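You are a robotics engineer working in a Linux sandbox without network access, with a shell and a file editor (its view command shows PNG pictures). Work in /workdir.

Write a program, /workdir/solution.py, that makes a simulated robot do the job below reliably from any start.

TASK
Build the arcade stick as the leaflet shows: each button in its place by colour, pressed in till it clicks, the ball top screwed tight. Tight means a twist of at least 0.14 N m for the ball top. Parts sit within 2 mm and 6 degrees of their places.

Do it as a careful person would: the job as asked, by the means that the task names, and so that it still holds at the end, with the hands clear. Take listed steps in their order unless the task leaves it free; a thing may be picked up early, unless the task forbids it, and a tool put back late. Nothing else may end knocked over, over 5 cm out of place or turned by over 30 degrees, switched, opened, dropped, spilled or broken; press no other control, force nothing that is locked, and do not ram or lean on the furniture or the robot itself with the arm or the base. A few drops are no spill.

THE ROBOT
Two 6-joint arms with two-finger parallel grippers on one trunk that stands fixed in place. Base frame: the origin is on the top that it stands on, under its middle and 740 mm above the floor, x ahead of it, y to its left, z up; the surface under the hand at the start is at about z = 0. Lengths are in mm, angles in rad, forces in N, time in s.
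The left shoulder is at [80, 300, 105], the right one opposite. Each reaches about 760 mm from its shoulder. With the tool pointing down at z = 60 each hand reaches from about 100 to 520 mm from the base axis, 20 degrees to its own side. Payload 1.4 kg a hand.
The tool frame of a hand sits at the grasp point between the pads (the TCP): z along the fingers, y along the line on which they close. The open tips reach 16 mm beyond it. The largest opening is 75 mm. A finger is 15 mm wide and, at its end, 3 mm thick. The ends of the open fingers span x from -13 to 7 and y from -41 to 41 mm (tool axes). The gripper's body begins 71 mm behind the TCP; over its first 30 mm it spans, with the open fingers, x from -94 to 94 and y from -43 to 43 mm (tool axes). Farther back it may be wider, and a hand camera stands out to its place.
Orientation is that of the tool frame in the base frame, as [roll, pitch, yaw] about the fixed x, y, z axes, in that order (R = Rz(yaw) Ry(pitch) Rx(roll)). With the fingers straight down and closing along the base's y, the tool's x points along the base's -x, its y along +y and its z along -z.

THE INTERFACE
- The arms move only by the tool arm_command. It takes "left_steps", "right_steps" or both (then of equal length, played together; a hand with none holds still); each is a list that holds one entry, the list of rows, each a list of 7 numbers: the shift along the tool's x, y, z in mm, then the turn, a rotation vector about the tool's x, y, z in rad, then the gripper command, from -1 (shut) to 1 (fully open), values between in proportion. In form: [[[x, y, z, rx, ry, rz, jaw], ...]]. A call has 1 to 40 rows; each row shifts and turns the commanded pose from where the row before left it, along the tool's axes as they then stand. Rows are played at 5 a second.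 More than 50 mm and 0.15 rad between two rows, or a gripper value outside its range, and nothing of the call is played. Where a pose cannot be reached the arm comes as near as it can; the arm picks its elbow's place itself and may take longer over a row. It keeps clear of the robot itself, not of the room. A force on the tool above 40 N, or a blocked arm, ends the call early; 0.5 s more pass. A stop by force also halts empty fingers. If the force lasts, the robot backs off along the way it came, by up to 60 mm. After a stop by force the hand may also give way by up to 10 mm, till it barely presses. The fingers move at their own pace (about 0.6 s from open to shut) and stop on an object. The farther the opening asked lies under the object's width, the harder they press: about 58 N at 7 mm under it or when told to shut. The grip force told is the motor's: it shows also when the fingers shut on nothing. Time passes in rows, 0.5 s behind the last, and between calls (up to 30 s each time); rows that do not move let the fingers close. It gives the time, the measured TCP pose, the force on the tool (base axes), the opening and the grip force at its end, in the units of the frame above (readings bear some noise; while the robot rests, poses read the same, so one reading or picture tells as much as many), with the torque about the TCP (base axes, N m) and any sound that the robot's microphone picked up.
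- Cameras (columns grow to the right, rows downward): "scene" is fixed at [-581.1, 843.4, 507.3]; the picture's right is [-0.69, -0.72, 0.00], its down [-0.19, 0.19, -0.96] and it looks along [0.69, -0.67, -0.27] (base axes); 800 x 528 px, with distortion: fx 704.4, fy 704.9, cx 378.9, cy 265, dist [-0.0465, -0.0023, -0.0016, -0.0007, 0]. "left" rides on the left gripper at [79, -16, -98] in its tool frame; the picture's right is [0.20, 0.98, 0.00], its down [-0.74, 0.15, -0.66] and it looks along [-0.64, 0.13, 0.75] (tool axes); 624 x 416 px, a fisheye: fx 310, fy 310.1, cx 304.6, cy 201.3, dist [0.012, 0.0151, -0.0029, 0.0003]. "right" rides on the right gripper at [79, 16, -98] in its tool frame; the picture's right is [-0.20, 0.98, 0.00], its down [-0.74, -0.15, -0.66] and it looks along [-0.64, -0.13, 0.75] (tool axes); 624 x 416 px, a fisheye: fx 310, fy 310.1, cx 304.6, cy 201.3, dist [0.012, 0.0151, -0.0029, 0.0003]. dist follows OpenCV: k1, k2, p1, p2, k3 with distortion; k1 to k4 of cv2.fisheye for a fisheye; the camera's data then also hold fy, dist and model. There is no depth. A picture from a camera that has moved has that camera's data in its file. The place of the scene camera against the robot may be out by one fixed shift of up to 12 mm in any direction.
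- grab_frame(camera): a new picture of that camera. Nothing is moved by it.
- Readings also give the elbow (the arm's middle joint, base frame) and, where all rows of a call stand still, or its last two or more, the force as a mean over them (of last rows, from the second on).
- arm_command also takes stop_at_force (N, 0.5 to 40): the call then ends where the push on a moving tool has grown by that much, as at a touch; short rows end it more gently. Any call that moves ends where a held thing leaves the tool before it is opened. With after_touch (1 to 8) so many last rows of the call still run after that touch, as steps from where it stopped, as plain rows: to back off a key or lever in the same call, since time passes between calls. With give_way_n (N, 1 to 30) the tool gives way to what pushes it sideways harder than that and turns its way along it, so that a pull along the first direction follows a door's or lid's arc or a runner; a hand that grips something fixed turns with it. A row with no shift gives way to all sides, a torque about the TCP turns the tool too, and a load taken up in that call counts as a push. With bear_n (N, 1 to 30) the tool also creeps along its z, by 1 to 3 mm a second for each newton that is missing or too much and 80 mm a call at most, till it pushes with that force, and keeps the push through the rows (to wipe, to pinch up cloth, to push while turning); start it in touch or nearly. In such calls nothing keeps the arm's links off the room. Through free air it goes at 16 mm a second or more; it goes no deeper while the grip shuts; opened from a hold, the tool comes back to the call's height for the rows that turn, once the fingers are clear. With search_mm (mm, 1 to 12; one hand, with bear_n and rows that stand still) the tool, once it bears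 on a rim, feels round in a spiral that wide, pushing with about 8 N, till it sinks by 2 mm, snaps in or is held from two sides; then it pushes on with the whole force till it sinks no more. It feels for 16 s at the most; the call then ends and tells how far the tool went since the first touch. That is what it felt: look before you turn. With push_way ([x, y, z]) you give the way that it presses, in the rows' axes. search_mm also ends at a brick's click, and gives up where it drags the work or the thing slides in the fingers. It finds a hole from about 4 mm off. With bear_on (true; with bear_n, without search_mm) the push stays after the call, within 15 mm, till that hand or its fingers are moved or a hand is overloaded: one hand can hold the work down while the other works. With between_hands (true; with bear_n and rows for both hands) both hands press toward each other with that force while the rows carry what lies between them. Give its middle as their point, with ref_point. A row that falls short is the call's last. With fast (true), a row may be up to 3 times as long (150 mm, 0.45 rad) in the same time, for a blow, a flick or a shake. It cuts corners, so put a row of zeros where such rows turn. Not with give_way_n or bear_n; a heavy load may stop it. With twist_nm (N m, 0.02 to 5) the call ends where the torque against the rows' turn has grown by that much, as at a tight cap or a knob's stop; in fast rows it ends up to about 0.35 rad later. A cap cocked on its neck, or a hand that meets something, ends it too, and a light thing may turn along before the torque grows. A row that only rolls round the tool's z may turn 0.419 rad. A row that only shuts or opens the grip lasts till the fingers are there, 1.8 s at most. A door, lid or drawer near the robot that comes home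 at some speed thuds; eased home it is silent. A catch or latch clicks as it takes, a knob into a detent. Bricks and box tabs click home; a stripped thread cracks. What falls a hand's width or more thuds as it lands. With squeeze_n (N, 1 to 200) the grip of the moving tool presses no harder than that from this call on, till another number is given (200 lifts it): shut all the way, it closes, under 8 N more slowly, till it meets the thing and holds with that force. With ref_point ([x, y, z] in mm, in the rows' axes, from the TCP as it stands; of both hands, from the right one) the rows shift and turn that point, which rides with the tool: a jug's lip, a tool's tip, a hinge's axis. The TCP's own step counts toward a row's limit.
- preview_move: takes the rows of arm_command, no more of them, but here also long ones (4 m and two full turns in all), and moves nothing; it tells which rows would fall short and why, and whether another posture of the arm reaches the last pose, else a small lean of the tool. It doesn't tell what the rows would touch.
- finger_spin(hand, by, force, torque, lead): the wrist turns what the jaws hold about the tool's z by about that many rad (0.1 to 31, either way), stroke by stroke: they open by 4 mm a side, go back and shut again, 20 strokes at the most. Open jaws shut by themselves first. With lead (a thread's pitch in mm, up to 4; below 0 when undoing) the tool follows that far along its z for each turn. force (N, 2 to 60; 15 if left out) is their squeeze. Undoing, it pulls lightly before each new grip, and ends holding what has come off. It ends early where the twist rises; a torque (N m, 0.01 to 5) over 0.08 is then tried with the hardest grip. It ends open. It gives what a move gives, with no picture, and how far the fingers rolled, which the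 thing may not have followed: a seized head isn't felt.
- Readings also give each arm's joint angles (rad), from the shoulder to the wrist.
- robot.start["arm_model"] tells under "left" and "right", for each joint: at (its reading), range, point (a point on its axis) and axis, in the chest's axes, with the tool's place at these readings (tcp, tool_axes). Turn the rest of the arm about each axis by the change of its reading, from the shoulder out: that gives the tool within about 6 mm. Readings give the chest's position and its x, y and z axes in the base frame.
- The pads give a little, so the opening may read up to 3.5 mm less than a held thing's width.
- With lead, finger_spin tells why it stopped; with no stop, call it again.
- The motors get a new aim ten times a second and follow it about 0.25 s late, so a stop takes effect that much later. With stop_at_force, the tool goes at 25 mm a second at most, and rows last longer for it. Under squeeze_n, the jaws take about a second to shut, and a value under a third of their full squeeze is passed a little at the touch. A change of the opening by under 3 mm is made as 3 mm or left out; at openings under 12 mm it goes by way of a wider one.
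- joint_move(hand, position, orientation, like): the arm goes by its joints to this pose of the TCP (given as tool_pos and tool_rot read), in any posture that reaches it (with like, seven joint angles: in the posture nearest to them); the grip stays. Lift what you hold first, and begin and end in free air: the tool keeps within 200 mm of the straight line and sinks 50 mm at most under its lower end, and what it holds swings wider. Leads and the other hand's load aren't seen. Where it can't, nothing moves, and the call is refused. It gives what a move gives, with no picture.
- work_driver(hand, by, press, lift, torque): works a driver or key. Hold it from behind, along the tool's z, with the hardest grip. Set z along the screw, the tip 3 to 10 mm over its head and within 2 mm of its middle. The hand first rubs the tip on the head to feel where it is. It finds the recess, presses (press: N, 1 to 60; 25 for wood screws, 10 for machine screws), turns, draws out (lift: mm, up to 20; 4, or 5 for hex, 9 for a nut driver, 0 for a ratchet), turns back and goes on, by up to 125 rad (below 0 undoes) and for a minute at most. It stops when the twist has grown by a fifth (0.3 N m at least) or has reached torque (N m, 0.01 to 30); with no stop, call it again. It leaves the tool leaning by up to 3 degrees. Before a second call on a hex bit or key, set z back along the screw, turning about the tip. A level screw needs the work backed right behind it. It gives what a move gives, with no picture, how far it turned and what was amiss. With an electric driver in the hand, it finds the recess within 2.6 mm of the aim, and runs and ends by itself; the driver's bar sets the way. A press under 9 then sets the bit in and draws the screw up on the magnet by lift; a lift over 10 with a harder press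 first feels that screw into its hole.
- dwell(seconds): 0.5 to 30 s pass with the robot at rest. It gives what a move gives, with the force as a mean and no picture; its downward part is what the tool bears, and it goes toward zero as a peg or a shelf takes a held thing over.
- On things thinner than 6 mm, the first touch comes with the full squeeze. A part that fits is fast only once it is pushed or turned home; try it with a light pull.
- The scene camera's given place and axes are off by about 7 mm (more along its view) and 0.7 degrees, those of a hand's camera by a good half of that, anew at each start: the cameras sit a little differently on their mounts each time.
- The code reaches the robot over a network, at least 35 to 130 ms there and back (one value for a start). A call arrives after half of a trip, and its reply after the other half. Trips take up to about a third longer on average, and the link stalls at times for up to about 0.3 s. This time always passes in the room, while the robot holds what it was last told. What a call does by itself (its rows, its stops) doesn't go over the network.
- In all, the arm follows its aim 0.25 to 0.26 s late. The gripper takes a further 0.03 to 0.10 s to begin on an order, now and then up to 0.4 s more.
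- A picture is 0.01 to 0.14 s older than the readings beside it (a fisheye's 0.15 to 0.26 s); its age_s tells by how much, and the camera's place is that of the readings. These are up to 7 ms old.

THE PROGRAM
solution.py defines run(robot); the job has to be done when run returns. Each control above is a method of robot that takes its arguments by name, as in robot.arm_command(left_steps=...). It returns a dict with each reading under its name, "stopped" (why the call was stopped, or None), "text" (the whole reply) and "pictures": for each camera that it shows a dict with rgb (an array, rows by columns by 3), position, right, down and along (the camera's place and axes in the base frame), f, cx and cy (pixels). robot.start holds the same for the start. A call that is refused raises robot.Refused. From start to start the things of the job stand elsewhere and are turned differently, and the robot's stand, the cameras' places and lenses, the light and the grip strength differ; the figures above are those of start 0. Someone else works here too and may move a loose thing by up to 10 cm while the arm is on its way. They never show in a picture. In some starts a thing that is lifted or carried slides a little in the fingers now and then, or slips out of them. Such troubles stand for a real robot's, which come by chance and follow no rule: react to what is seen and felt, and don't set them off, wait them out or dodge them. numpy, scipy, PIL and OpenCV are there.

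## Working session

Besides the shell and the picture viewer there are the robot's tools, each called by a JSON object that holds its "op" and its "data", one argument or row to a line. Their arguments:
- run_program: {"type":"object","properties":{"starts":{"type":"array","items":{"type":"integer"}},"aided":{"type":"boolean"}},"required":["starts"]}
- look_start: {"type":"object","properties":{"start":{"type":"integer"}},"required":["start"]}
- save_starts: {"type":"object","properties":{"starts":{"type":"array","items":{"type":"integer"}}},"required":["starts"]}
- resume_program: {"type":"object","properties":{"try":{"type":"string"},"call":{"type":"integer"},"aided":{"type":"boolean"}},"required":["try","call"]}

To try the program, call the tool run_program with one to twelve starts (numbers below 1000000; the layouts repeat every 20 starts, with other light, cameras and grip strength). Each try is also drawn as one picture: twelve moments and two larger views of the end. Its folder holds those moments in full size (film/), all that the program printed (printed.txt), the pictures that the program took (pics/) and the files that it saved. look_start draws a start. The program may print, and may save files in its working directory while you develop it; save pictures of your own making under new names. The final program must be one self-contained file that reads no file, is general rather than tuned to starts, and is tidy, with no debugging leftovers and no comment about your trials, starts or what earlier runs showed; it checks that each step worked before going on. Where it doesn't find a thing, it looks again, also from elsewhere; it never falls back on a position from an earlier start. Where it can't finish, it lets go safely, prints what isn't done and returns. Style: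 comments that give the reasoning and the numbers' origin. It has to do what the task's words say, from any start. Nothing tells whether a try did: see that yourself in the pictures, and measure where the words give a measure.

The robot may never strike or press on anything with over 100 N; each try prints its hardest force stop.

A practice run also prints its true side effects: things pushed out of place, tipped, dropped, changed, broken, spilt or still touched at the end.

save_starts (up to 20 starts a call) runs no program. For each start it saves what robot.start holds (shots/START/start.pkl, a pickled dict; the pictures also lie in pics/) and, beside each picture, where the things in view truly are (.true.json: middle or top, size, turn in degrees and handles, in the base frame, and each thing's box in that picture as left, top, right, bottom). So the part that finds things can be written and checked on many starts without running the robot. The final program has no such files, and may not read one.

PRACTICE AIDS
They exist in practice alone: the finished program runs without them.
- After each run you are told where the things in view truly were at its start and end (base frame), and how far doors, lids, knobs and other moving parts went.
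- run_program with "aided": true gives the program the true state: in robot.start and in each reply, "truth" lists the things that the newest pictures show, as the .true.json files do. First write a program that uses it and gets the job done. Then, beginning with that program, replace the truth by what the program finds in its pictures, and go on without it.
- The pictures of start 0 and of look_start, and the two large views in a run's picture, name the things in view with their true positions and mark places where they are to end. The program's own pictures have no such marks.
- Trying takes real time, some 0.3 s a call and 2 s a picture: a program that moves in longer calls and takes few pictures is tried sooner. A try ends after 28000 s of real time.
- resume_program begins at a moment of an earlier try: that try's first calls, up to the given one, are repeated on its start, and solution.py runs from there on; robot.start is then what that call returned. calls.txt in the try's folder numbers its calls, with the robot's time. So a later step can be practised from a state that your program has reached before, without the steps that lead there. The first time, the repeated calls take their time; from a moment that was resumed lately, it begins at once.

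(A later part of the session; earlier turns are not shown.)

```bash
cd /workdir && cat src/40_case.py src/50_shapes.py
```

```text
# --------------------------------------------------------------------------------------------------
# The case. Its printed panel is the target by which the arms are calibrated and steered.
# --------------------------------------------------------------------------------------------------
# Case axes: origin in the middle of the panel's face, x away from the player, y to the player's left.
# All sizes were measured on rectified pictures of the kit.
PANEL_HEIGHT = 56.0
PANEL_HALF = np.array([95.0, 145.0])
HOLES = np.array([[66, 22, 0], [66, -16, 0],                                     # small ones
                  [4, 4, 0], [17, -33, 0], [17, -70, 0], [10, -107, 0],          # far row from the left
                  [-37, 4, 0], [-24, -33, 0], [-24, -70, 0], [-31, -107, 0]], float)  # near row
HOLE_RADII = np.array([12.0] * 2 + [15.0] * 8)
RING_WIDTH = 3.2  # the white ring printed round each hole
SHAFT = np.array([-4.0, 88.0, 0.0])
SHAFT_RING = (25.0, 27.3)
WHITE_STRIPE = np.array([[-75.3, 140, 0], [-75.3, 61.5, 0], [-84.7, 26.7, 0], [-84.7, -125, 0]], float)
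STRIPE_WIDTH = 3.2
PLAN_CELL = 2.5  # mm a pixel in plan views, which cover all that the arms reach
PLAN = np.stack(np.meshgrid(np.arange(0, 720, PLAN_CELL), np.arange(-680, 680, PLAN_CELL), 0, indexing="ij"), -1)[:, :, 0]


def panel_print():
    """Points, tangents and bright sides of the white print's edges, and the hole that each one rims."""
    points, facing, rim_of = [], [], []
    rings = [(hole, r, r + RING_WIDTH, 28) for hole, r in zip(HOLES, HOLE_RADII)] + [(SHAFT, *SHAFT_RING, 48)]
    for k, (centre, inner, outer, count) in enumerate(rings):
        points += [centre + inner * circle(count), centre + outer * circle(count)]
        facing += [circle(count), -circle(count)]
        rim_of += [k] * count + [-1] * count
    for a, b in zip(WHITE_STRIPE, WHITE_STRIPE[1:]):
        middle = np.linspace(a, b, int(norm(b - a) / 5))[1:-1]
        for side in np.cross(unit(b - a), UP) * [[1], [-1]]:
            points.append(middle - side * STRIPE_WIDTH / 2)
            facing.append(np.tile(side, (len(middle), 1)))
            rim_of += [-1] * len(middle)
    return np.vstack(points), np.vstack(facing), np.array(rim_of)


def panel_outline():
    """Points along the panel's four sides, short of the rounded corners, and their outward directions."""
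    points, facing = [], []
    for out in np.round(circle(4)):
        along = np.cross(UP, out)
        half = np.abs(along[:2]) @ PANEL_HALF - 12
        for offset in np.arange(-half, half, 6.0):
            points.append(out * np.r_[PANEL_HALF, 0] + offset * along)
            facing.append(out)
    return np.array(points), np.array(facing)


def ring_patterns():
    """The rings as thin bright ridges in a plan view, at every five degrees of the case's turn."""
    span = np.arange(-140, 140.1, PLAN_CELL)
    patch = np.stack(np.meshgrid(span, span, indexing="ij"), -1)
    for turn in np.radians(np.arange(-180, 180, 5)):
        pattern = np.zeros(patch.shape[:2], np.float32)
        for centre, radius in zip([*HOLES, SHAFT], [*(HOLE_RADII + RING_WIDTH / 2), np.mean(SHAFT_RING)]):
            off = (norm(patch - (rot(turn * UP) @ centre)[:2], axis=-1) - radius) / 3.5
            pattern += (1 - off ** 2) * np.exp(-off ** 2 / 2)
        yield turn, pattern


PRINT, OUTLINE, RING_PATTERNS = panel_print(), panel_outline(), list(ring_patterns())


def finger_mask(view, grow=3):
    """The pixels that the hand's own fingers and body cover."""
    mask = np.zeros(view.rgb.shape[:2], np.uint8)
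    for sign in (1, -1):
        corners = apply(view.tool, (np.vstack([FINGER, [5.5, 3.4, -58.6]]) + view.opening / 2 * Y) * [1, sign, 1])
        for face in ([0, 1, 2, 3, 6], [3, 4, 5, 6]):
            ring = np.vstack([np.linspace(corners[a], corners[b], 6) for a, b in zip(face, np.roll(face, -1))])
            cv2.fillPoly(mask, [np.round(view.project(ring)).astype(np.int32)], 1)
        roots = view.project(corners[[0, 5, 6]])
        feet = np.vstack([roots + [-25, 110], roots + [25, 110]])
        cv2.fillConvexPoly(mask, cv2.convexHull(np.vstack([roots, feet]).astype(np.int32)), 1)
    mask[int(view.project(apply(view.tool, [-67, 0, -53]))[1]):] = 1
    return cv2.dilate(mask, np.ones((2 * grow + 1,) * 2, np.uint8))


def covered(mask, pixels):
    cells = np.clip(np.round(pixels).astype(int), 0, np.array(mask.shape[::-1]) - 1)
    return mask[cells[..., 1], cells[..., 0]] > 0


class Case:
    def __init__(self):
        self.pose = None
        self.filled = set()  # holes that have a button in them

    def fit(self, view, pose, spread, reaches, hidden=None):
        """Fit the panel, taken to lie at `pose`; the result's `tool` is where the tool then truly is."""
        mask = finger_mask(view) if hidden is None else hidden
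        # The arm errs mostly by a turn about its fingertips, so the fit turns about them too.
        pivot = apply(inv(pose), view.tool[:3, 3])

        def edges(placed):
            eye = inv(placed)[:3, 3] + pivot
            points, facing, rim_of = PRINT
            keep = ~np.isin(rim_of, list(self.filled))
            for k in self.filled:  # a seated button stands 7 mm proud and hides what lies behind it
                for height in (3, 7):
                    passing = points + (eye - points) * height / eye[2]
                    keep &= norm((passing - HOLES[k])[:, :2], axis=1) > HOLE_RADII[k] + 4.5 - height * 0.8
            # Only a side that faces away from the camera shows the panel's own edge against the table.
            far = np.sum((OUTLINE[0] - eye) * OUTLINE[1], 1) > 20
            printed = np.arange(keep.sum() + far.sum()) < keep.sum()
            points = np.vstack([points[keep], OUTLINE[0][far]]) - pivot
            facing = np.vstack([facing[keep], OUTLINE[1][far]])
            pixels = view.lens(apply(placed, points))
            wide = norm(view.lens(apply(placed, points + facing)) - pixels, axis=1) > 0.55
            use = view.inside(pixels) & ~covered(mask, pixels) & (wide | ~printed)
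            return (points[use], np.cross(facing[use], UP), facing[use],
                    lambda a, b: np.where(printed[use, None], whiter(a, b), brighter(a, b)))

        fit = Fit(view, edges, inv(view.pose) @ pose @ frame(place=pivot), spread, reaches)
        fit.case = view.pose @ fit.pose @ frame(place=-pivot)
        fit.tool = pose @ inv(fit.case) @ view.tool
        return fit

    def follow(self, view, pose, hidden=None):
        """Fit the panel where it is expected, give or take some mm; returns a good fit, or None."""
        fit = self.fit(view, pose, [6] * 3 + [0.03] * 3, (12, 10, 8, 6, 4, 3, 2, 2), hidden)
        return fit if fit.found > 100 and fit.share > 0.65 else None

    def search(self, view):
        """Look for the pattern of rings anywhere and at any turn; returns a good fit, or None."""
        grid = PLAN[:, 80:-80] + PANEL_HEIGHT * UP
        pivot = frame(place=view.tool[:3, 3])
        for lean in (0, 0.05, -0.05, 0.1, -0.1):  # an uncalibrated camera's nod stretches the plan view
            nod = pivot @ frame(rot(lean * view.pose[:3, 0])) @ inv(pivot)
            pixels = view.project(apply(nod, grid))
            plan = sample(np.log(view.rgb.min(2) + 15), pixels)
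            plan = ((plan - cv2.GaussianBlur(plan, (0, 0), 3)) * view.inside(pixels)).astype(np.float32)
            guesses = []
            for turn, pattern in RING_PATTERNS:
                _, score, _, (j, i) = cv2.minMaxLoc(cv2.matchTemplate(plan, pattern, cv2.TM_CCORR))
                guesses.append((score, turn, *grid[i + len(pattern) // 2, j + len(pattern) // 2, :2]))
            fits = [self.fit(view, nod @ frame(rot(turn * UP), [x, y, PANEL_HEIGHT]), [15] * 3 + [0.08] * 3,
                             (10, 10, 8, 6, 4, 3, 2, 2)) for _, turn, x, y in sorted(guesses)[-3:]]
            best = max(fits, key=lambda fit: fit.found)
            if best.found > 150 and best.share > 0.7:
                return best
        return None


def calibrate(arms, case, sightings):
    """Fit the arms' errors and the case's place to the tool poses seen against the panel.

    Each sighting holds an arm, its motor angles, the tool's pose in case axes and that pose's covariance.
    """
    # What the errors may be: the task tells of 2 to 6 degrees, which lie mostly in the light wrist joints.
    spread = np.r_[0.012, 0.015, 0.025, 0.05, 0.05, 0.05, 1e-6, 0.001, 0.003, 0.005, 0.015, 0.005,
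                   8, 5, 3, 0.008, 0.015, 1e-6]
    prior = np.r_[np.tile(1 / spread, len(arms)), 0, 0, 0]
    heading = np.arctan2(case.pose[1, 0], case.pose[0, 0])
    values = np.r_[np.concatenate([arm.errors for arm in arms]), case.pose[:2, 3], heading]

    def case_pose(v):
        return frame(rot(v[-1] * UP), [v[-3], v[-2], PANEL_HEIGHT])

    for _ in range(4):
        normal, pull = np.diag(prior ** 2), prior ** 2 * values
        for arm, motors, seen, covariance in sightings:
            own = np.r_[18 * arms.index(arm) + np.arange(18), -3, -2, -1]

            def miss(v):
                return step_between(case_pose(v) @ seen, arm.true_tool(motors, v[:18]))

            now = miss(values[own])
            slope = np.stack([miss(values[own] + d) - now for d in 1e-5 * np.eye(21)], 1) / 1e-5
            # Play in the joints and the readings' noise add about 0.7 mm and 0.15 degrees to each sighting.
            weight = inv(covariance + np.diag(np.r_[[0.7] * 3, [0.0026] * 3] ** 2))
            normal[np.ix_(own, own)] += slope.T @ weight @ slope
            pull[own] += slope.T @ weight @ now
        values = values - np.linalg.solve(normal, pull)
    for k, arm in enumerate(arms):
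        arm.errors = values[18 * k:18 * k + 18]
    case.pose = case_pose(values)
# --------------------------------------------------------------------------------------------------
# The parts. All are turned shapes: a pose's z is the part's axis, its origin the part's middle.
# --------------------------------------------------------------------------------------------------
class Shape:
    """A solid turned from a profile of (radius, height) pairs, listed from the foot up.

    Each of `mouths` is the rim of a bore or groove: its radius, its height and the way (1 is up) it faces.
    The fingers take it `grip` mm above its middle, and their tips reach `overlap` mm beyond that.
    """

    def __init__(self, profile, mouths, grip, overlap):
        profile, self.mouths, self.grip, self.overlap = np.array(profile, float), mouths, grip, overlap
        self.height, self.radius = profile[-1, 1], profile[:, 0].max()
        self.radii, self.levels = profile[:, 0], profile[:, 1] - self.height / 2
        self.foot = -self.height / 2 * UP
        slopes = unit(np.diff(profile, axis=0))
        self.normals = np.vstack([[0, -1], slopes[:, ::-1] * [1, -1], [0, 1]])  # of the faces: outward, up

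    def holds(self, points, margin=0.0):
        """Which points, in the part's axes, lie inside it (grown by the margin)."""
        return ((np.abs(points[..., 2]) < self.height / 2 + margin)
                & (norm(points[..., :2], axis=-1) < np.interp(points[..., 2], self.levels, self.radii) + margin))

    def rings(self, count):
        return self.radii[:, None, None] * circle(count) + self.levels[:, None, None] * UP

    def contour(self, eye, outer=False):
        """Points, tangents and outward sides of the edges seen from an eye in the part's axes."""
        out = circle(int(3.5 * self.radius) + 12)
        rings = self.rings(len(out))
        normals = self.normals[:, :1, None] * out + self.normals[:, 1:, None] * UP
        rim = (np.sum(normals[:-1] * (eye - rings), -1) > 0) != (np.sum(normals[1:] * (eye - rings), -1) > 0)
        points, facing = [rings[rim]], [(normals[:-1] + normals[1:])[rim]]
        tangents = [np.broadcast_to(np.cross(UP, out), rings.shape)[rim]]
        for k, (outward, upward) in enumerate(self.normals[1:-1]):  # where the sight grazes a face
            grazing = (self.radii[k] - upward * (eye[2] - self.levels[k]) / max(outward, 1e-6)) / norm(eye[:2])
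            for turn in np.arccos(grazing) * np.array([1, -1]) if abs(grazing) < 1 else ():
                side = level(np.arctan2(eye[1], eye[0]) + turn)
                a, b = self.radii[k:k + 2, None] * side + self.levels[k:k + 2, None] * UP
                line = np.linspace(a, b, 2 * int(norm(b - a) / 1.6 + 0.5) + 1)[1::2]
                points.append(line)
                tangents.append(np.tile(unit(b - a), (len(line), 1)))
                facing.append(np.tile(outward * side + upward * UP, (len(line), 1)))
        for radius, height, way in self.mouths:
            if (eye[2] - height + self.height / 2) * way > 0.15 * norm(eye):
                points.append(radius * out + (height - self.height / 2) * UP)
                tangents.append(np.cross(UP, out))
                facing.append(-out)
        points, tangents, facing = np.vstack(points), np.vstack(tangents), np.vstack(facing)
        sight = points[:, None] + np.arange(-35 if outer else 1, 36, 1.5)[:, None] * unit(eye - points)[:, None]
        seen = ~self.holds(sight, -0.15).any(1)
        return points[seen], tangents[seen], facing[seen]

    def foot_depth(self, axis):
        """How far the lowest point lies below the middle, with the axis pointing this way."""
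        return np.max(self.radii * norm(axis[:2]) - self.levels * axis[2])


def button_shape(size):
    """A snap-in button for a hole of this radius: lead-in, body, flange and cap, as seen in close-ups."""
    return Shape([(size - 2, 0), (size - 0.5, 3.8), (size - 0.5, 24.1), (size + 1.2, 24.11), (size + 1.2, 26.3),
                  (size + 0.1, 27.5), (size - 3.05, 27.51), (size - 3.05, 30), (size - 4.2, 31.2), (3, 32)],
                 [(size - 2.4, 27.55, 1)], grip=9.5, overlap=8)


def tube_shape(outer, inner, length, **hold):
    return Shape([(outer, 0), (outer, length)], [(inner, length, 1), (inner, 0, -1)], **hold)


BIG_BUTTON, SMALL_BUTTON = button_shape(15.0), button_shape(12.0)
SLEEVE = tube_shape(6.1, 5.8, 25.0, grip=5, overlap=8)
WASHER = tube_shape(19.0, 7.0, 1.6, grip=0, overlap=4.5)
BALL = Shape([(17.25 * np.sin(a), 17.25 - 17.25 * np.cos(a)) for a in np.linspace(0, np.pi, 19)], [], grip=0, overlap=13)

# Directions about 12 degrees apart all over the sphere (a Fibonacci spiral), straight up first.
RISES = np.linspace(1, -1, 300)
DIRECTIONS = level(2.39996 * np.arange(300)) * np.sqrt(1 - RISES ** 2)[:, None] + RISES[:, None] * UP
# A part at rest stands, lies or is upside down, give or take a lean on the mat's edge.
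STANDING, LYING, UPSIDE_DOWN = RISES > 0.87, np.abs(RISES) < 0.25, RISES < -0.87
RESTS = {BIG_BUTTON: STANDING | LYING | UPSIDE_DOWN, SMALL_BUTTON: STANDING | LYING | UPSIDE_DOWN,
         SLEEVE: STANDING | LYING & (RISES > 0), WASHER: STANDING, BALL: RISES == 1}


class Kind:
    """A kind of part: its shape and the bounds of its hue (degrees), saturation and brightness."""

    def __init__(self, name, shape, hue=(0, 360), saturation=(0, 1), brightness=(0.3, 9)):
        self.name, self.shape, self.hue, self.saturation, self.brightness = name, shape, hue, saturation, brightness
        self.coloured = saturation[0] > 0
        self.squeeze = 20 if shape in (SLEEVE, WASHER) else 200  # N: these two are thin

    def contrast(self, inside, outside):
        """High across an edge that has this kind's colour inside and the grey panel or its print outside."""
        if self.coloured:
            return (inside - outside) @ np.cos(np.radians(np.mean(self.hue) - np.array([0, 120, 240])))
        return whiter(outside, inside) if self.brightness[0] > 0 else brighter(inside, outside)

    def mask(self, view):
        hue, saturation, brightness = view.tones
        return (((hue - self.hue[0]) % 360 <= self.hue[1] - self.hue[0])
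                & (self.saturation[0] <= saturation) & (saturation <= self.saturation[1])
                & (self.brightness[0] <= brightness) & (brightness <= self.brightness[1])).astype(np.uint8)


TEAL = Kind("teal button", BIG_BUTTON, (168, 194), (0.45, 1))
YELLOW = Kind("yellow button", BIG_BUTTON, (38, 68), (0.45, 1))
RED = Kind("red button", BIG_BUTTON, (-20, 12), (0.45, 1))
PURPLE = Kind("purple button", BIG_BUTTON, (246, 300), (0.3, 1))
WHITE = Kind("white button", SMALL_BUTTON, saturation=(0, 0.22), brightness=(0.8, 9))
SHAFT_SLEEVE = Kind("shaft sleeve", SLEEVE, saturation=(0, 0.3), brightness=(0, 0.7))
DUST_WASHER = Kind("dust washer", WASHER, saturation=(0, 0.3), brightness=(0, 0.9))
BALL_TOP = Kind("ball top", BALL, (13, 37), (0.5, 1))
KINDS = [TEAL, YELLOW, RED, PURPLE, WHITE, SHAFT_SLEEVE, DUST_WASHER, BALL_TOP]


def differing(before, after):
    return norm(after - before, axis=-1)


class Sighting:
    """The pose of a part that best explains the edges round a rough place in one picture.

    Each of `axes` is tried at every shift up to `play` mm across the view, and the best few are refined.
    With `floor` the part rests at that height; else it lies as far from the camera as `place`.
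    """

    def __init__(self, view, kind, place, axes, play, floor=None, hidden=None):
        self.view, self.kind, self.shape = view, kind, kind.shape
        self.hidden = finger_mask(view) if hidden is None else hidden
        eye = view.pose[:3, 3]
        poses = []
        for axis in axes:
            height = place[2] if floor is None else floor + self.shape.foot_depth(axis)
            poses.append(inv(view.pose) @ frame(tilt_to(axis), view.on_level(view.project(place), height)))
        self.scale = view.focal[0] / norm(place - eye)  # px a mm
        fits = [self.refine(pose) for pose in self.search(poses, view.project(place), play)]
        best = max(fits, key=lambda fit: fit.score)
        self.pose, self.score, self.share = view.pose @ best.pose, best.score, best.share

    def edges(self, pose):
        points, tangents, facing = self.shape.contour(inv(pose)[:3, 3])
        pixels = self.view.lens(apply(pose, points))
        use = self.view.inside(pixels) & ~covered(self.hidden, pixels)
        return points[use], tangents[use], facing[use], differing

    def search(self, poses, middle, play):
        """The best few of the poses, each shifted to where its outline lies on the most edges."""
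        view, half = self.view, play + 32
        cell = max(self.scale * self.shape.radius / 16, 1.0)
        span = np.arange(-half, half + 1) * cell
        grid = middle + np.stack(np.meshgrid(span, span), -1)
        patch = sample(cv2.GaussianBlur(view.rgb, (0, 0), 0.4 * cell), grid)
        down, right = np.gradient(patch, axis=(0, 1))
        slopes = np.array([norm(right * c + down * s, axis=-1) for c, s, _ in circle(24)[:12]])
        slopes = np.maximum(slopes - np.roll(slopes, 6, 0), 0)
        gain = slopes / (slopes + 8) - 0.3
        windows = np.lib.stride_tricks.sliding_window_view(gain, (2 * play + 1,) * 2, (1, 2))
        ranked = []
        for pose in poses:
            points, tangents, _, _ = self.edges(pose)
            pixels = view.lens(apply(pose, points))
            along = view.lens(apply(pose, points + 0.1 * tangents)) - pixels
            bins = np.round(np.arctan2(along[:, 1], along[:, 0]) * 12 / np.pi + 6).astype(int) % 12
            columns, rows = np.clip(np.round((pixels - middle) / cell).astype(int) + 32, 0, 64).T
            scores = windows[bins, rows, columns].sum(0)
            shift = (np.array(cv2.minMaxLoc(scores)[3]) - play) * cell
            ray = view.rays(middle + shift) @ view.pose[:3, :3]
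            ranked.append((scores.max(), frame(rot(np.cross(unit(pose[:3, 3]), ray))) @ pose))
        best = []
        for _, pose in sorted(ranked, key=lambda entry: -entry[0]):
            if len(best) < 4 and all(angle_between(pose[:3, 2], other[:3, 2]) > 0.3 for other in best):
                best.append(pose)
        return best

    def refine(self, pose):
        fit = Fit(self.view, self.edges, pose, [4, 4, 4, 0.15, 0.15, 0.01], (5, 4, 3, 2, 2, 2))
        fit.score = fit.found * (1 - 0.4 / max(fit.share, 0.01))
        return fit


def outline_fit(view, kind, pose, spread, reaches):
    """Fit a part's outer outline, over the panel, near a pose given in tool axes."""
    hidden = finger_mask(view, 2)

    def edges(placed):
        points, tangents, facing = kind.shape.contour(inv(placed)[:3, 3], outer=True)
        use = ~covered(hidden, view.lens(apply(placed, points)))
        return points[use], tangents[use], facing[use], kind.contrast

    return Fit(view, edges, inv(view.pose) @ view.tool @ pose, spread, reaches)


def refit(view, kind, held):
    """A held part's pose in tool axes, corrected by its outline: it may have slid or pivoted in the fingers."""
    fit = outline_fit(view, kind, held, [0.15, 1, 3, 0.01, 0.01, 0.01], (4, 3, 2, 2))
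    return inv(view.tool) @ view.pose @ fit.pose
```

```bash
cd /workdir && cat src/60_bench.py src/70_hand.py
```

```text
# --------------------------------------------------------------------------------------------------
# The bench: where the loose parts lie, and what the hands have to keep clear of
# --------------------------------------------------------------------------------------------------
# The kit's mat lies centred under the case. Sizes as measured on plan views.
MAT_HALF, MAT_HEIGHT = np.array([140.0, 320.0]), 4.0
PEGS, PEG_HEIGHT = np.array([[-50.0, 190, 0], [20, -190, 0]]), 13.0    # for the sleeve and the ball
RACK, RACK_HEIGHT = np.array([-105.0, 220, 0]), 11.0                   # two ribs that bear the washer
SHAFT_HEIGHT, SHOULDER_HEIGHT = 35.0, 25.5                             # over the panel; thread above the shoulder
LEAFLET_HALF_WIDTH, LEAFLET_HALF_DEPTH, LEAFLET_LEAN = 210.0, 96.0, 0.35  # it stands like a tent


def bare(view):
    """The pixels that show the green table or the blue mat."""
    hue, saturation, _ = view.tones
    return ((hue > 110) & (hue < 232) & (saturation > 0.2) & (TEAL.mask(view) == 0)).astype(np.uint8)


def gap(*excesses):
    """The signed distance from a body, given how far a point lies beyond each of its faces."""
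    excess = np.stack(np.broadcast_arrays(*excesses))
    return norm(np.maximum(excess, 0), axis=0) + np.minimum(excess.max(0), 0)


class Part:
    """A loose part: its pose, the height it rests on, and the view that shows it best."""

    def __init__(self, kind, place, floor, view, doubt):
        self.kind, self.pose, self.floor, self.view, self.doubt = kind, frame(place=place), floor, view, doubt
        self.measured = self.sure = False

    @property
    def place(self):
        return self.pose[:3, 3]


class Bench:
    def __init__(self):
        self.case, self.parts = Case(), []
        self.leaflet = None                  # its axes start in the middle of its front foot
        self.clutter = np.zeros((0, 3))      # points on things that are no part of the job
        self.spots = np.zeros((0, 3))        # flat places to set a part down on
        self.ball_axis = UP                  # the ball top comes with its bore down

    def floor(self, points):
        """The height of the panel, mat or table under the points."""
        off = np.abs(apply(inv(self.case.pose), points)[..., :2])
        return np.select([np.all(off < PANEL_HALF, -1), np.all(off < MAT_HALF, -1)], [PANEL_HEIGHT, MAT_HEIGHT])

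    def blobs(self, view):
        """Patches with a part's colour and about its size that lie on the table, the mat or the panel."""
        hidden, ground, eye = finger_mask(view), bare(view), view.pose[:3, 3]
        for kind in KINDS:
            mask = cv2.morphologyEx(kind.mask(view) * (1 - hidden), cv2.MORPH_OPEN, np.ones((5, 5), np.uint8))
            for outline in cv2.findContours(mask, cv2.RETR_EXTERNAL, cv2.CHAIN_APPROX_NONE)[0]:
                outline = outline[:, 0]
                middle = outline.mean(0)
                floor = float(self.floor(view.on_level(middle, PANEL_HEIGHT)))
                if floor < PANEL_HEIGHT:
                    floor = min(self.floor(view.on_level(middle, kind.shape.height / 2)), MAT_HEIGHT)
                if kind is DUST_WASHER and norm((view.on_level(middle, RACK_HEIGHT) - apply(self.case.pose, RACK))[:2]) < 12:
                    floor = RACK_HEIGHT
                place = view.on_level(middle, floor + kind.shape.height / 2)
                distance = norm(place - eye)
                across = (view.rays(outline) @ tilt_to(eye - place))[:, :2] * distance
                width, length = sorted(cv2.minAreaRect(across.astype(np.float32))[1])
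                if not (distance < 480 and 1.2 < width / kind.shape.radius < 3.2
                        and 1.5 * kind.shape.radius < length < 1.5 * np.hypot(2 * kind.shape.radius, kind.shape.height)):
                    continue
                around = outline + 4 * unit(outline - middle)
                cut_off = np.mean(covered(hidden, around) | ~view.inside(around))
                if floor == PANEL_HEIGHT:
                    seats = apply(self.case.pose, HOLES[list(self.case.filled)])
                    loose = kind.coloured and np.all(norm(seats - view.on_level(middle, PANEL_HEIGHT + 4), axis=1) > 12)
                else:
                    loose = np.mean(covered(ground, around)) > (0.25 if kind.coloured else 0.5)
                if loose and cut_off < (0.35 if kind.coloured else 0.1):
                    yield Part(kind, place, floor, view, distance * (1 + 4 * cut_off))

    def notice(self, view):
        """Bring the list of loose parts up to date with a picture."""
        ground = bare(view)

        def gone(part):
            pixels = view.project(part.place + 0.7 * part.kind.shape.radius * circle(8))
            return norm(part.place - view.pose[:3, 3]) < 400 and np.all(view.inside(pixels) & covered(ground, pixels))

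        self.parts = [part for part in self.parts if not gone(part)]
        for blob in self.blobs(view):
            same = [part for part in self.parts if part.kind is blob.kind and norm(part.place - blob.place) < 25]
            if all(blob.doubt < part.doubt and not part.measured for part in same):
                self.parts = [part for part in self.parts if part not in same] + [blob]

    def map_out(self, views):
        """Find the leaflet, other things and the free places in a plan view made of all the pictures."""
        shown, free, pale, gaudy = np.zeros((4, *PLAN.shape[:2]), np.float32)
        for view in views:
            pixels = view.project(PLAN)
            seen = view.inside(pixels) & ~covered(finger_mask(view), pixels) & (norm(PLAN - view.pose[:3, 3], axis=-1) < 520)
            _, saturation, brightness = view.tones
            shown += seen
            free += seen & covered(bare(view), pixels)
            pale += seen & covered((saturation < 0.25) & (brightness > 0.8) & (bare(view) == 0), pixels)
            gaudy += seen & covered((saturation > 0.4) & (bare(view) == 0), pixels)
        free, pale, gaudy = np.array([free, pale, gaudy]) / np.maximum(shown, 1)

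        # The leaflet's foot is a line with paper behind it, and bare table before it and beyond its ends.
        patch = PLAN[:60, :200] - PLAN[30, 100]
        guesses = []
        for turn in np.radians(np.arange(-14, 15)):
            x, y, _ = np.moveaxis(patch @ rot(turn * UP), -1, 0)
            paper = (x >= 0) & (np.abs(y) < LEAFLET_HALF_WIDTH)
            pattern = (2.0 * paper - 1) * (np.abs(x) < 12) * (np.abs(y) < LEAFLET_HALF_WIDTH + 30)
            _, score, _, (j, i) = cv2.minMaxLoc(cv2.matchTemplate(pale - free, pattern.astype(np.float32), cv2.TM_CCORR))
            guesses.append((score, turn, i, j))
        _, turn, i, j = max(guesses)
        self.leaflet = frame(rot(turn * UP), PLAN[i + 30, j + 100])

        def wide(cells, radius):
            return cv2.distanceTransform(cells.astype(np.uint8), cv2.DIST_L2, 3) * PLAN_CELL > radius

        self.clutter = PLAN[::8, ::8][~wide(~wide(gaudy > 0.7, 24), 24)[::8, ::8]]
        floors = self.floor(PLAN)
        flat = wide((free > 0.3) & (floors == 0), 32) | wide((free > 0.3) & (floors == MAT_HEIGHT), 32)
        self.spots = (PLAN + floors[..., None] * UP)[::12, ::12][flat[::12, ::12]]
        self.maps = free, pale, gaudy

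    def measure(self, part, play=24):
        """Find how a part lies from its outline in its view; tells whether the outline was there."""
        hidden = finger_mask(part.view)
        if part.floor < PANEL_HEIGHT:
            cv2.fillPoly(hidden, [part.view.project(apply(self.case.pose, OUTLINE[0])).astype(np.int32)], 1)
        sighting = Sighting(part.view, part.kind, part.place, DIRECTIONS[RESTS[part.kind.shape]], play, part.floor, hidden)
        part.measured, part.sure = True, sighting.share > 0.55
        if part.sure:
            axis = self.ball_axis if part.kind is BALL_TOP else sighting.pose[:3, 2]
            # The least true lean, on the mat's edge, is 7 degrees; less than that is the fit's error.
            part.pose = frame(tilt_to(UP if angle_between(axis, UP) < 0.09 else axis), sighting.pose[:3, 3])
        return part.sure

    def clearance(self, points, skip=None):
        """How far each point is from the nearest thing that stands about, but for what is at the place `skip`."""
        kit = self.case.pose
        # Upright cylinders as x, y, radius and top: first the camera pole and the arms' feet.
        posts = [(0, 0, 50, 900), (60, 300, 68, 200), (60, -300, 68, 200),
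                 (*apply(kit, RACK)[:2], 16, RACK_HEIGHT), (*apply(kit, SHAFT)[:2], 10, PANEL_HEIGHT + SHAFT_HEIGHT)]
        posts += [(*peg[:2], 4, PEG_HEIGHT) for peg in apply(kit, PEGS)]
        posts += [(*point[:2], 14, 45) for point in self.clutter]
        posts += [(*part.place[:2], max(part.kind.shape.radius, 10) + 2, part.floor + part.kind.shape.height + 2)
                  for part in self.parts]
        posts = np.array([post for post in posts if skip is None or norm(post[:2] - skip[:2]) > 12])
        apart = norm(points[..., None, :2] - posts[:, :2], axis=-1)
        x, y, z = np.moveaxis(apply(inv(self.leaflet), points), -1, 0)
        face = (np.abs(x - LEAFLET_HALF_DEPTH) - LEAFLET_HALF_DEPTH) * np.cos(LEAFLET_LEAN) + z * np.sin(LEAFLET_LEAN)
        return np.minimum(gap(apart - posts[:, 2], points[..., 2:] - posts[:, 3]).min(-1),
                          gap(face, np.abs(y) - LEAFLET_HALF_WIDTH))

    def headroom(self, points):
        """How far each point is from the table, the mat and the case."""
        x, y, _ = np.moveaxis(np.abs(apply(inv(self.case.pose), points)), -1, 0)
        z = points[..., 2]
        return np.min([z, gap(x - MAT_HALF[0], y - MAT_HALF[1], z - MAT_HEIGHT),
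                       gap(x - PANEL_HALF[0], y - PANEL_HALF[1], z - PANEL_HEIGHT)], 0)
# --------------------------------------------------------------------------------------------------
# A hand at the bench: choosing its poses, moving clear of things, and steering what it holds by sight
# --------------------------------------------------------------------------------------------------
HOVER = 32.0           # over a grasp: the fingertips are then well above the tallest part
TRAVEL_HEIGHT = 145.0  # of the TCP: a button hanging 33 mm under it passes over the shaft
SPARE_OPENING = 15.0   # the jaws open this much wider than the part that they are to take
TIP = np.array([-2.5, 0.0, 15.5])  # the middle of the fingertips in tool axes
TIP_CORNERS = np.array([[x, y, 15.5] for x in (-10, 5) for y in (-1, 1)])

TURNS = np.array([frame(rot(heading * UP)) for heading in np.radians(np.arange(0, 360, 15))])
PITCHES = np.array([frame(rot(pitch * Y) @ DOWNWARD) for pitch in np.arange(-3.1, 3.15, 0.1)])
# Every way to hold a turned part, in its axes: the jaws close across its axis, at any turn and pitch.
HOLDS = (TURNS[:, None] @ PITCHES).reshape(-1, 4, 4)

Plan = namedtuple("Plan", "cost hand part tool direct")


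def carried(tools, points):
    """Where points given in tool axes are, at each of many tool poses."""
    return points @ np.swapaxes(tools[:, :3, :3], 1, 2) + tools[:, None, :3, 3]


def above_floor(tools, opening, height):
    """The tool poses, each raised as far as it takes for its fingertips to stay at this height or above."""
    lowest = carried(tools, TIP_CORNERS * [1, opening / 2, 1])[..., 2].min(1)
    tools = tools.copy()
    tools[:, 2, 3] += np.maximum(height - lowest, 0)
    return tools


def withdrawn(tool, length):
    """The pose from which the fingers come down on this one without moving across their pads."""
    return shifted(tool, length * unit(UP - tool[2, 1] * tool[:3, 1]))


def gripped(pose):
    """A part's pose in tool axes once the jaws have centred and squared it; its y is the tool's."""
    axis = unit(pose[:3, 2] * [1, 0, 1])
    return frame(np.c_[np.cross(Y, axis), Y, axis], pose[:3, 3] * [1, 0, 1])


class Hand(Arm):
    def __init__(self, robot, name, bench):
        super().__init__(robot, name)
        self.bench = bench
        self.kind = self.held = None  # the kind of part in the fingers, and its pose in tool axes
        self.case_error = np.eye(4)   # how the case lay off its known pose when this hand last saw it
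        self.failed = []              # poses that came to nothing
        self.parked = False

    # ---- choosing poses

    def clearance(self, tools, opening, skip=None):
        """How near the hand and its load come to anything, at each tool pose."""
        edges = (([6, 3.5, 15.5], [6, 8, -12], 4), ([6, 12, -23], [6, 27, -59], 4),
                 ([-10, 3.5, 15.5], [-67, 6, -53], 8), ([-12, 8, -12], [-30, 18, -56], 4))
        finger = np.vstack([np.linspace(*edge) for edge in edges]) + opening / 2 * Y
        body = np.vstack([50 * circle(16), 25 * circle(8), 55 * circle(8) - 100 * UP]) + [-44, 0, -71]
        camera = self.mount[:3, 3] + 22 * DIRECTIONS[::20]
        load = apply(self.held, self.kind.shape.rings(6)[[0, -1]]) if self.kind else []
        points = np.vstack([finger, finger * [1, -1, 1], body, camera, *load])
        placed = carried(tools, points)
        # The fingertips and the load are meant to come close to what is under them.
        grace = 12.0 * (norm(points[:, [0, 2]] - TIP[[0, 2]], axis=1) < 30)[:, None] * UP
        return np.minimum(self.bench.clearance(placed, skip), self.bench.headroom(placed + grace)).min(1)

    def rate(self, tools, opening, skip, rise):
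        """A cost for working at each tool pose and up to `rise` above it; infinite where it cannot be done."""
        room = np.minimum(self.room(tools), self.room(frame(place=rise * UP) @ tools))
        clear = np.zeros(len(tools))
        if np.any(room > 0.04):
            clear[room > 0.04] = self.clearance(tools[room > 0.04], opening, skip)
        # The wrist is soft: the fingers give way sideways under a push unless they are right below it.
        slant = norm((tools[:, :3, :3] @ unit(WRIST_TO_TCP))[:, :2], axis=1)
        cost = 4 * np.maximum(1 - clear / 12, 0) ** 2 + np.maximum(1 - room / 0.2, 0) ** 2 + 3 * slant ** 2
        cost += 0.1 * self.solve(tools)[:, 5] ** 2
        for pose in self.failed:
            cost += 3 * self.alike(tools, pose, 25, 0.45)
        return np.where(clear > 1, cost, np.inf)

    @staticmethod
    def alike(tools, pose, distance, angle):
        return ((norm(tools[..., :3, 3] - pose[:3, 3], axis=-1) < distance)
                & (np.sum(tools[..., :3, :3] * pose[:3, :3], (-2, -1)) > 1 + 2 * np.cos(angle)))

    def placing(self, kind, held, seat):
        """The cost and the tool pose for offering a part, held so, upright to its seat on the case."""
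        foot = apply(self.bench.case.pose @ self.case_error, seat)
        tools = frame(place=foot - kind.shape.foot) @ TURNS @ inv(held)
        cost = self.rate(tools, 2 * kind.shape.radius + 8, foot, 12)
        if kind is BALL_TOP:  # it has to be turned there, by 30 degrees either way at least
            cost = np.mean([np.roll(cost, k) for k in range(-2, 3)], 0)
        return cost.min(), tools[cost.argmin()]

    def plan(self, part, seat):
        """The best way to take a part: so that it can go straight to its seat, or else just to move it."""
        shape, axis = part.kind.shape, part.pose[:3, 2]
        opening, lying = 2 * shape.radius + SPARE_OPENING, abs(axis[2]) < 0.7
        best, placings = Plan(np.inf, self, part, None, False), {}
        for axis in (axis, -axis) if shape is SLEEVE and lying else (axis,):  # the sleeve's ends are alike
            pose = frame(tilt_to(axis) @ rot(lying * np.arctan2(axis[1], axis[0]) * UP), part.place)
            grip = pose @ frame(place=shape.grip * UP)
            tools = grip @ HOLDS @ frame(place=shape.overlap * UP - TIP)
            tools = tools[(tools[:, 2, 2] < -0.55) & (np.abs(tools[:, 2, 1]) < (0.1 if lying else 0.4))]
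            tools = above_floor(tools, opening, part.floor + min(2.5, shape.foot_depth(axis) - 4.5))
            costs = self.rate(tools, opening, part.place, HOVER) + 5 * tools[:, 2, 1] ** 2
            costs += 0.6 * ~self.alike(tools, self.tool, 60, 0.09)  # no change of mind for a small gain
            for k in np.argsort(costs):
                if costs[k] >= best.cost:
                    break
                held = gripped(inv(tools[k]) @ pose)
                pitch = round(np.arctan2(held[0, 2], held[2, 2]), 2)
                if pitch not in placings:
                    placings[pitch] = 1.5 * self.placing(part.kind, held, seat)[0]
                # Setting it down to take it anew is a detour, the longer the less upright it gets on the way.
                detour = 7 + 2 * held[2, 2] + (not lying) * 3
                cost = costs[k] + min(placings[pitch], detour)
                if cost < best.cost:
                    best = Plan(cost, self, part, tools[k], placings[pitch] < detour)
        return best

    # ---- moving

    def lifted(self, tool):
        """The posture over a pose at travelling height, leaning outward as far as the wrist's range demands."""
        across, place = level(self.solve(tool)[0] + np.pi / 2), np.r_[tool[:2, 3], max(tool[2, 3], TRAVEL_HEIGHT)]
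        leaning = [frame(rot(-lean * across) @ tool[:3, :3], place) for lean in np.arange(0, 1.2, 0.05)]
        return max(map(self.motors_for, leaning), key=lambda motors: min(self.slack(motors), 0.08))

    @staticmethod
    def folded(turn):
        """A posture with the hand drawn in and 250 mm up, above everything but the leaflet."""
        return np.array([turn, 0.0, 1.3, 1.45, 0.0, 0.0])

    def travel(self, tool):
        """Go to a pose: at once if it is near, else up and over, and drawn in if something is in the way."""
        route = []
        if not self.alike(frame(tool[:3, :3], np.r_[tool[:2, 3], self.tool[2, 3]]), self.tool, 12, 0.25):
            start, end = route = self.lifted(self.tool), self.lifted(tool)
            passed = np.array([self.true_tool(motors) for motors in np.linspace(start, end, 25)])
            clear = self.clearance(passed, max(self.jaw, self.opening))
            if clear.min() < min(14, clear[0] - 2, clear[-1] - 2):
                route = start, self.folded(start[0]), self.folded(end[0]), end
        self.parked = False
        self.settle(tool, route)

    def fold(self):
        start = self.lifted(self.tool)
        return [start, self.folded(start[0])] if self.tool[2, 3] < 180 else []

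    def park(self):
        """Wait to the side, out of the other arm's way."""
        if not self.parked:
            self.play(self.spaced([*self.fold(), self.folded(0.5 * self.side)]))
            self.parked = True

    def survey(self, turns):
        """Views straight down from 300 mm, as the arm swings from the middle of the table to its own side."""
        for turn in turns:
            posture = np.array([self.side * turn, 0.08, 1.35, 1.48, 0.35 * self.side, -1.4 * self.side])
            if self.fold():
                self.play(self.spaced(self.fold()))
            self.jaw, self.parked = 0, False  # shut fingers hide less
            self.play(self.spaced([posture] * 3))
            self.take_reading()
            yield self.look()

    # ---- holding and steering

    def grip(self, kind, pose):
        """Shut the jaws on a part that lies at this pose in tool axes."""
        self.set_jaw(0, kind.squeeze)
        self.kind, self.held, self.taken = kind, gripped(pose), gripped(pose)
        self.check_grip()

    def check_grip(self):
        # The pads give by up to 3.5 mm, and a button held by its body is 3 mm thinner than its flange.
        if not -5 < self.opening - 2 * self.kind.shape.radius < 2:
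            raise Trouble(f"the jaws stand at {self.opening:.0f} mm")

    def release(self, spare):
        self.set_jaw(self.opening + spare)
        self.kind = self.held = None

    def find_case(self, view):
        """The case's pose as it appears to this hand here, the arm's errors included."""
        case, hidden = self.bench.case, finger_mask(view)
        if self.kind:
            outline = view.project(apply(view.tool @ self.held, 1.15 * self.kind.shape.rings(16).reshape(-1, 3)))
            cv2.fillConvexPoly(hidden, cv2.convexHull(outline.astype(np.int32)), 1)
        fit = case.follow(view, case.pose @ self.case_error, hidden) or case.search(view)
        if not fit:
            raise Trouble("the panel is not to be seen")
        self.case_error = inv(case.pose) @ fit.case
        return fit.case

    def locate(self):
        """From a new picture: the case's pose, and the held part's pose in case axes."""
        self.check_grip()
        view = self.look()
        self.held = refit(view, self.kind, self.taken)
        case = self.find_case(view)
        return case, inv(case) @ view.tool @ self.held

    def steer(self, spot, tolerance):
        """Bring the held part upright, its foot to a spot in case axes; returns where the foot is."""
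        for attempt in range(7):
            case, part = self.locate()
            foot = apply(part, self.kind.shape.foot)
            if attempt and norm((foot - spot) * [1, 1, 0.3]) < tolerance * (1 + 0.15 * attempt):
                break
            move = frame(tilt_to(part[:3, 2]).T, spot) @ frame(place=-foot)
            self.settle(case @ move @ inv(case) @ self.tool)
        else:
            foot = spot
        return foot

    def offer(self, seat, depth, needed, spacing):
        """Lower the held part onto its seat till its foot is seen to have gone `needed` mm in.

        The picture tells least along the camera's line of sight, so a part that meets the rim is lifted
        and tried farther along that line first. Pushing no deeper than `depth` keeps such a touch light.
        """
        along = unit((inv(self.bench.case.pose) @ self.tool)[:3, 0] * [1, 1, 0])
        for ahead, aside in ((0, 0), (1, 0), (-1, 0), (2, 0), (-2, 0), (0, 1), (0, -1), (3, 0), (-3, 0)):
            foot = self.steer(seat + 5 * UP + spacing * (ahead * along + aside * np.cross(UP, along)), spacing / 3)
            top = self.tool
            self.slide(shifted(top, (seat[2] - depth - foot[2]) * UP), 2.5)
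            foot = apply(self.locate()[1], self.kind.shape.foot) - seat
            if foot[2] < -needed and norm(foot[:2]) < 4 * spacing:
                return
            self.slide(top)
        raise Trouble("it does not go into its place")
```

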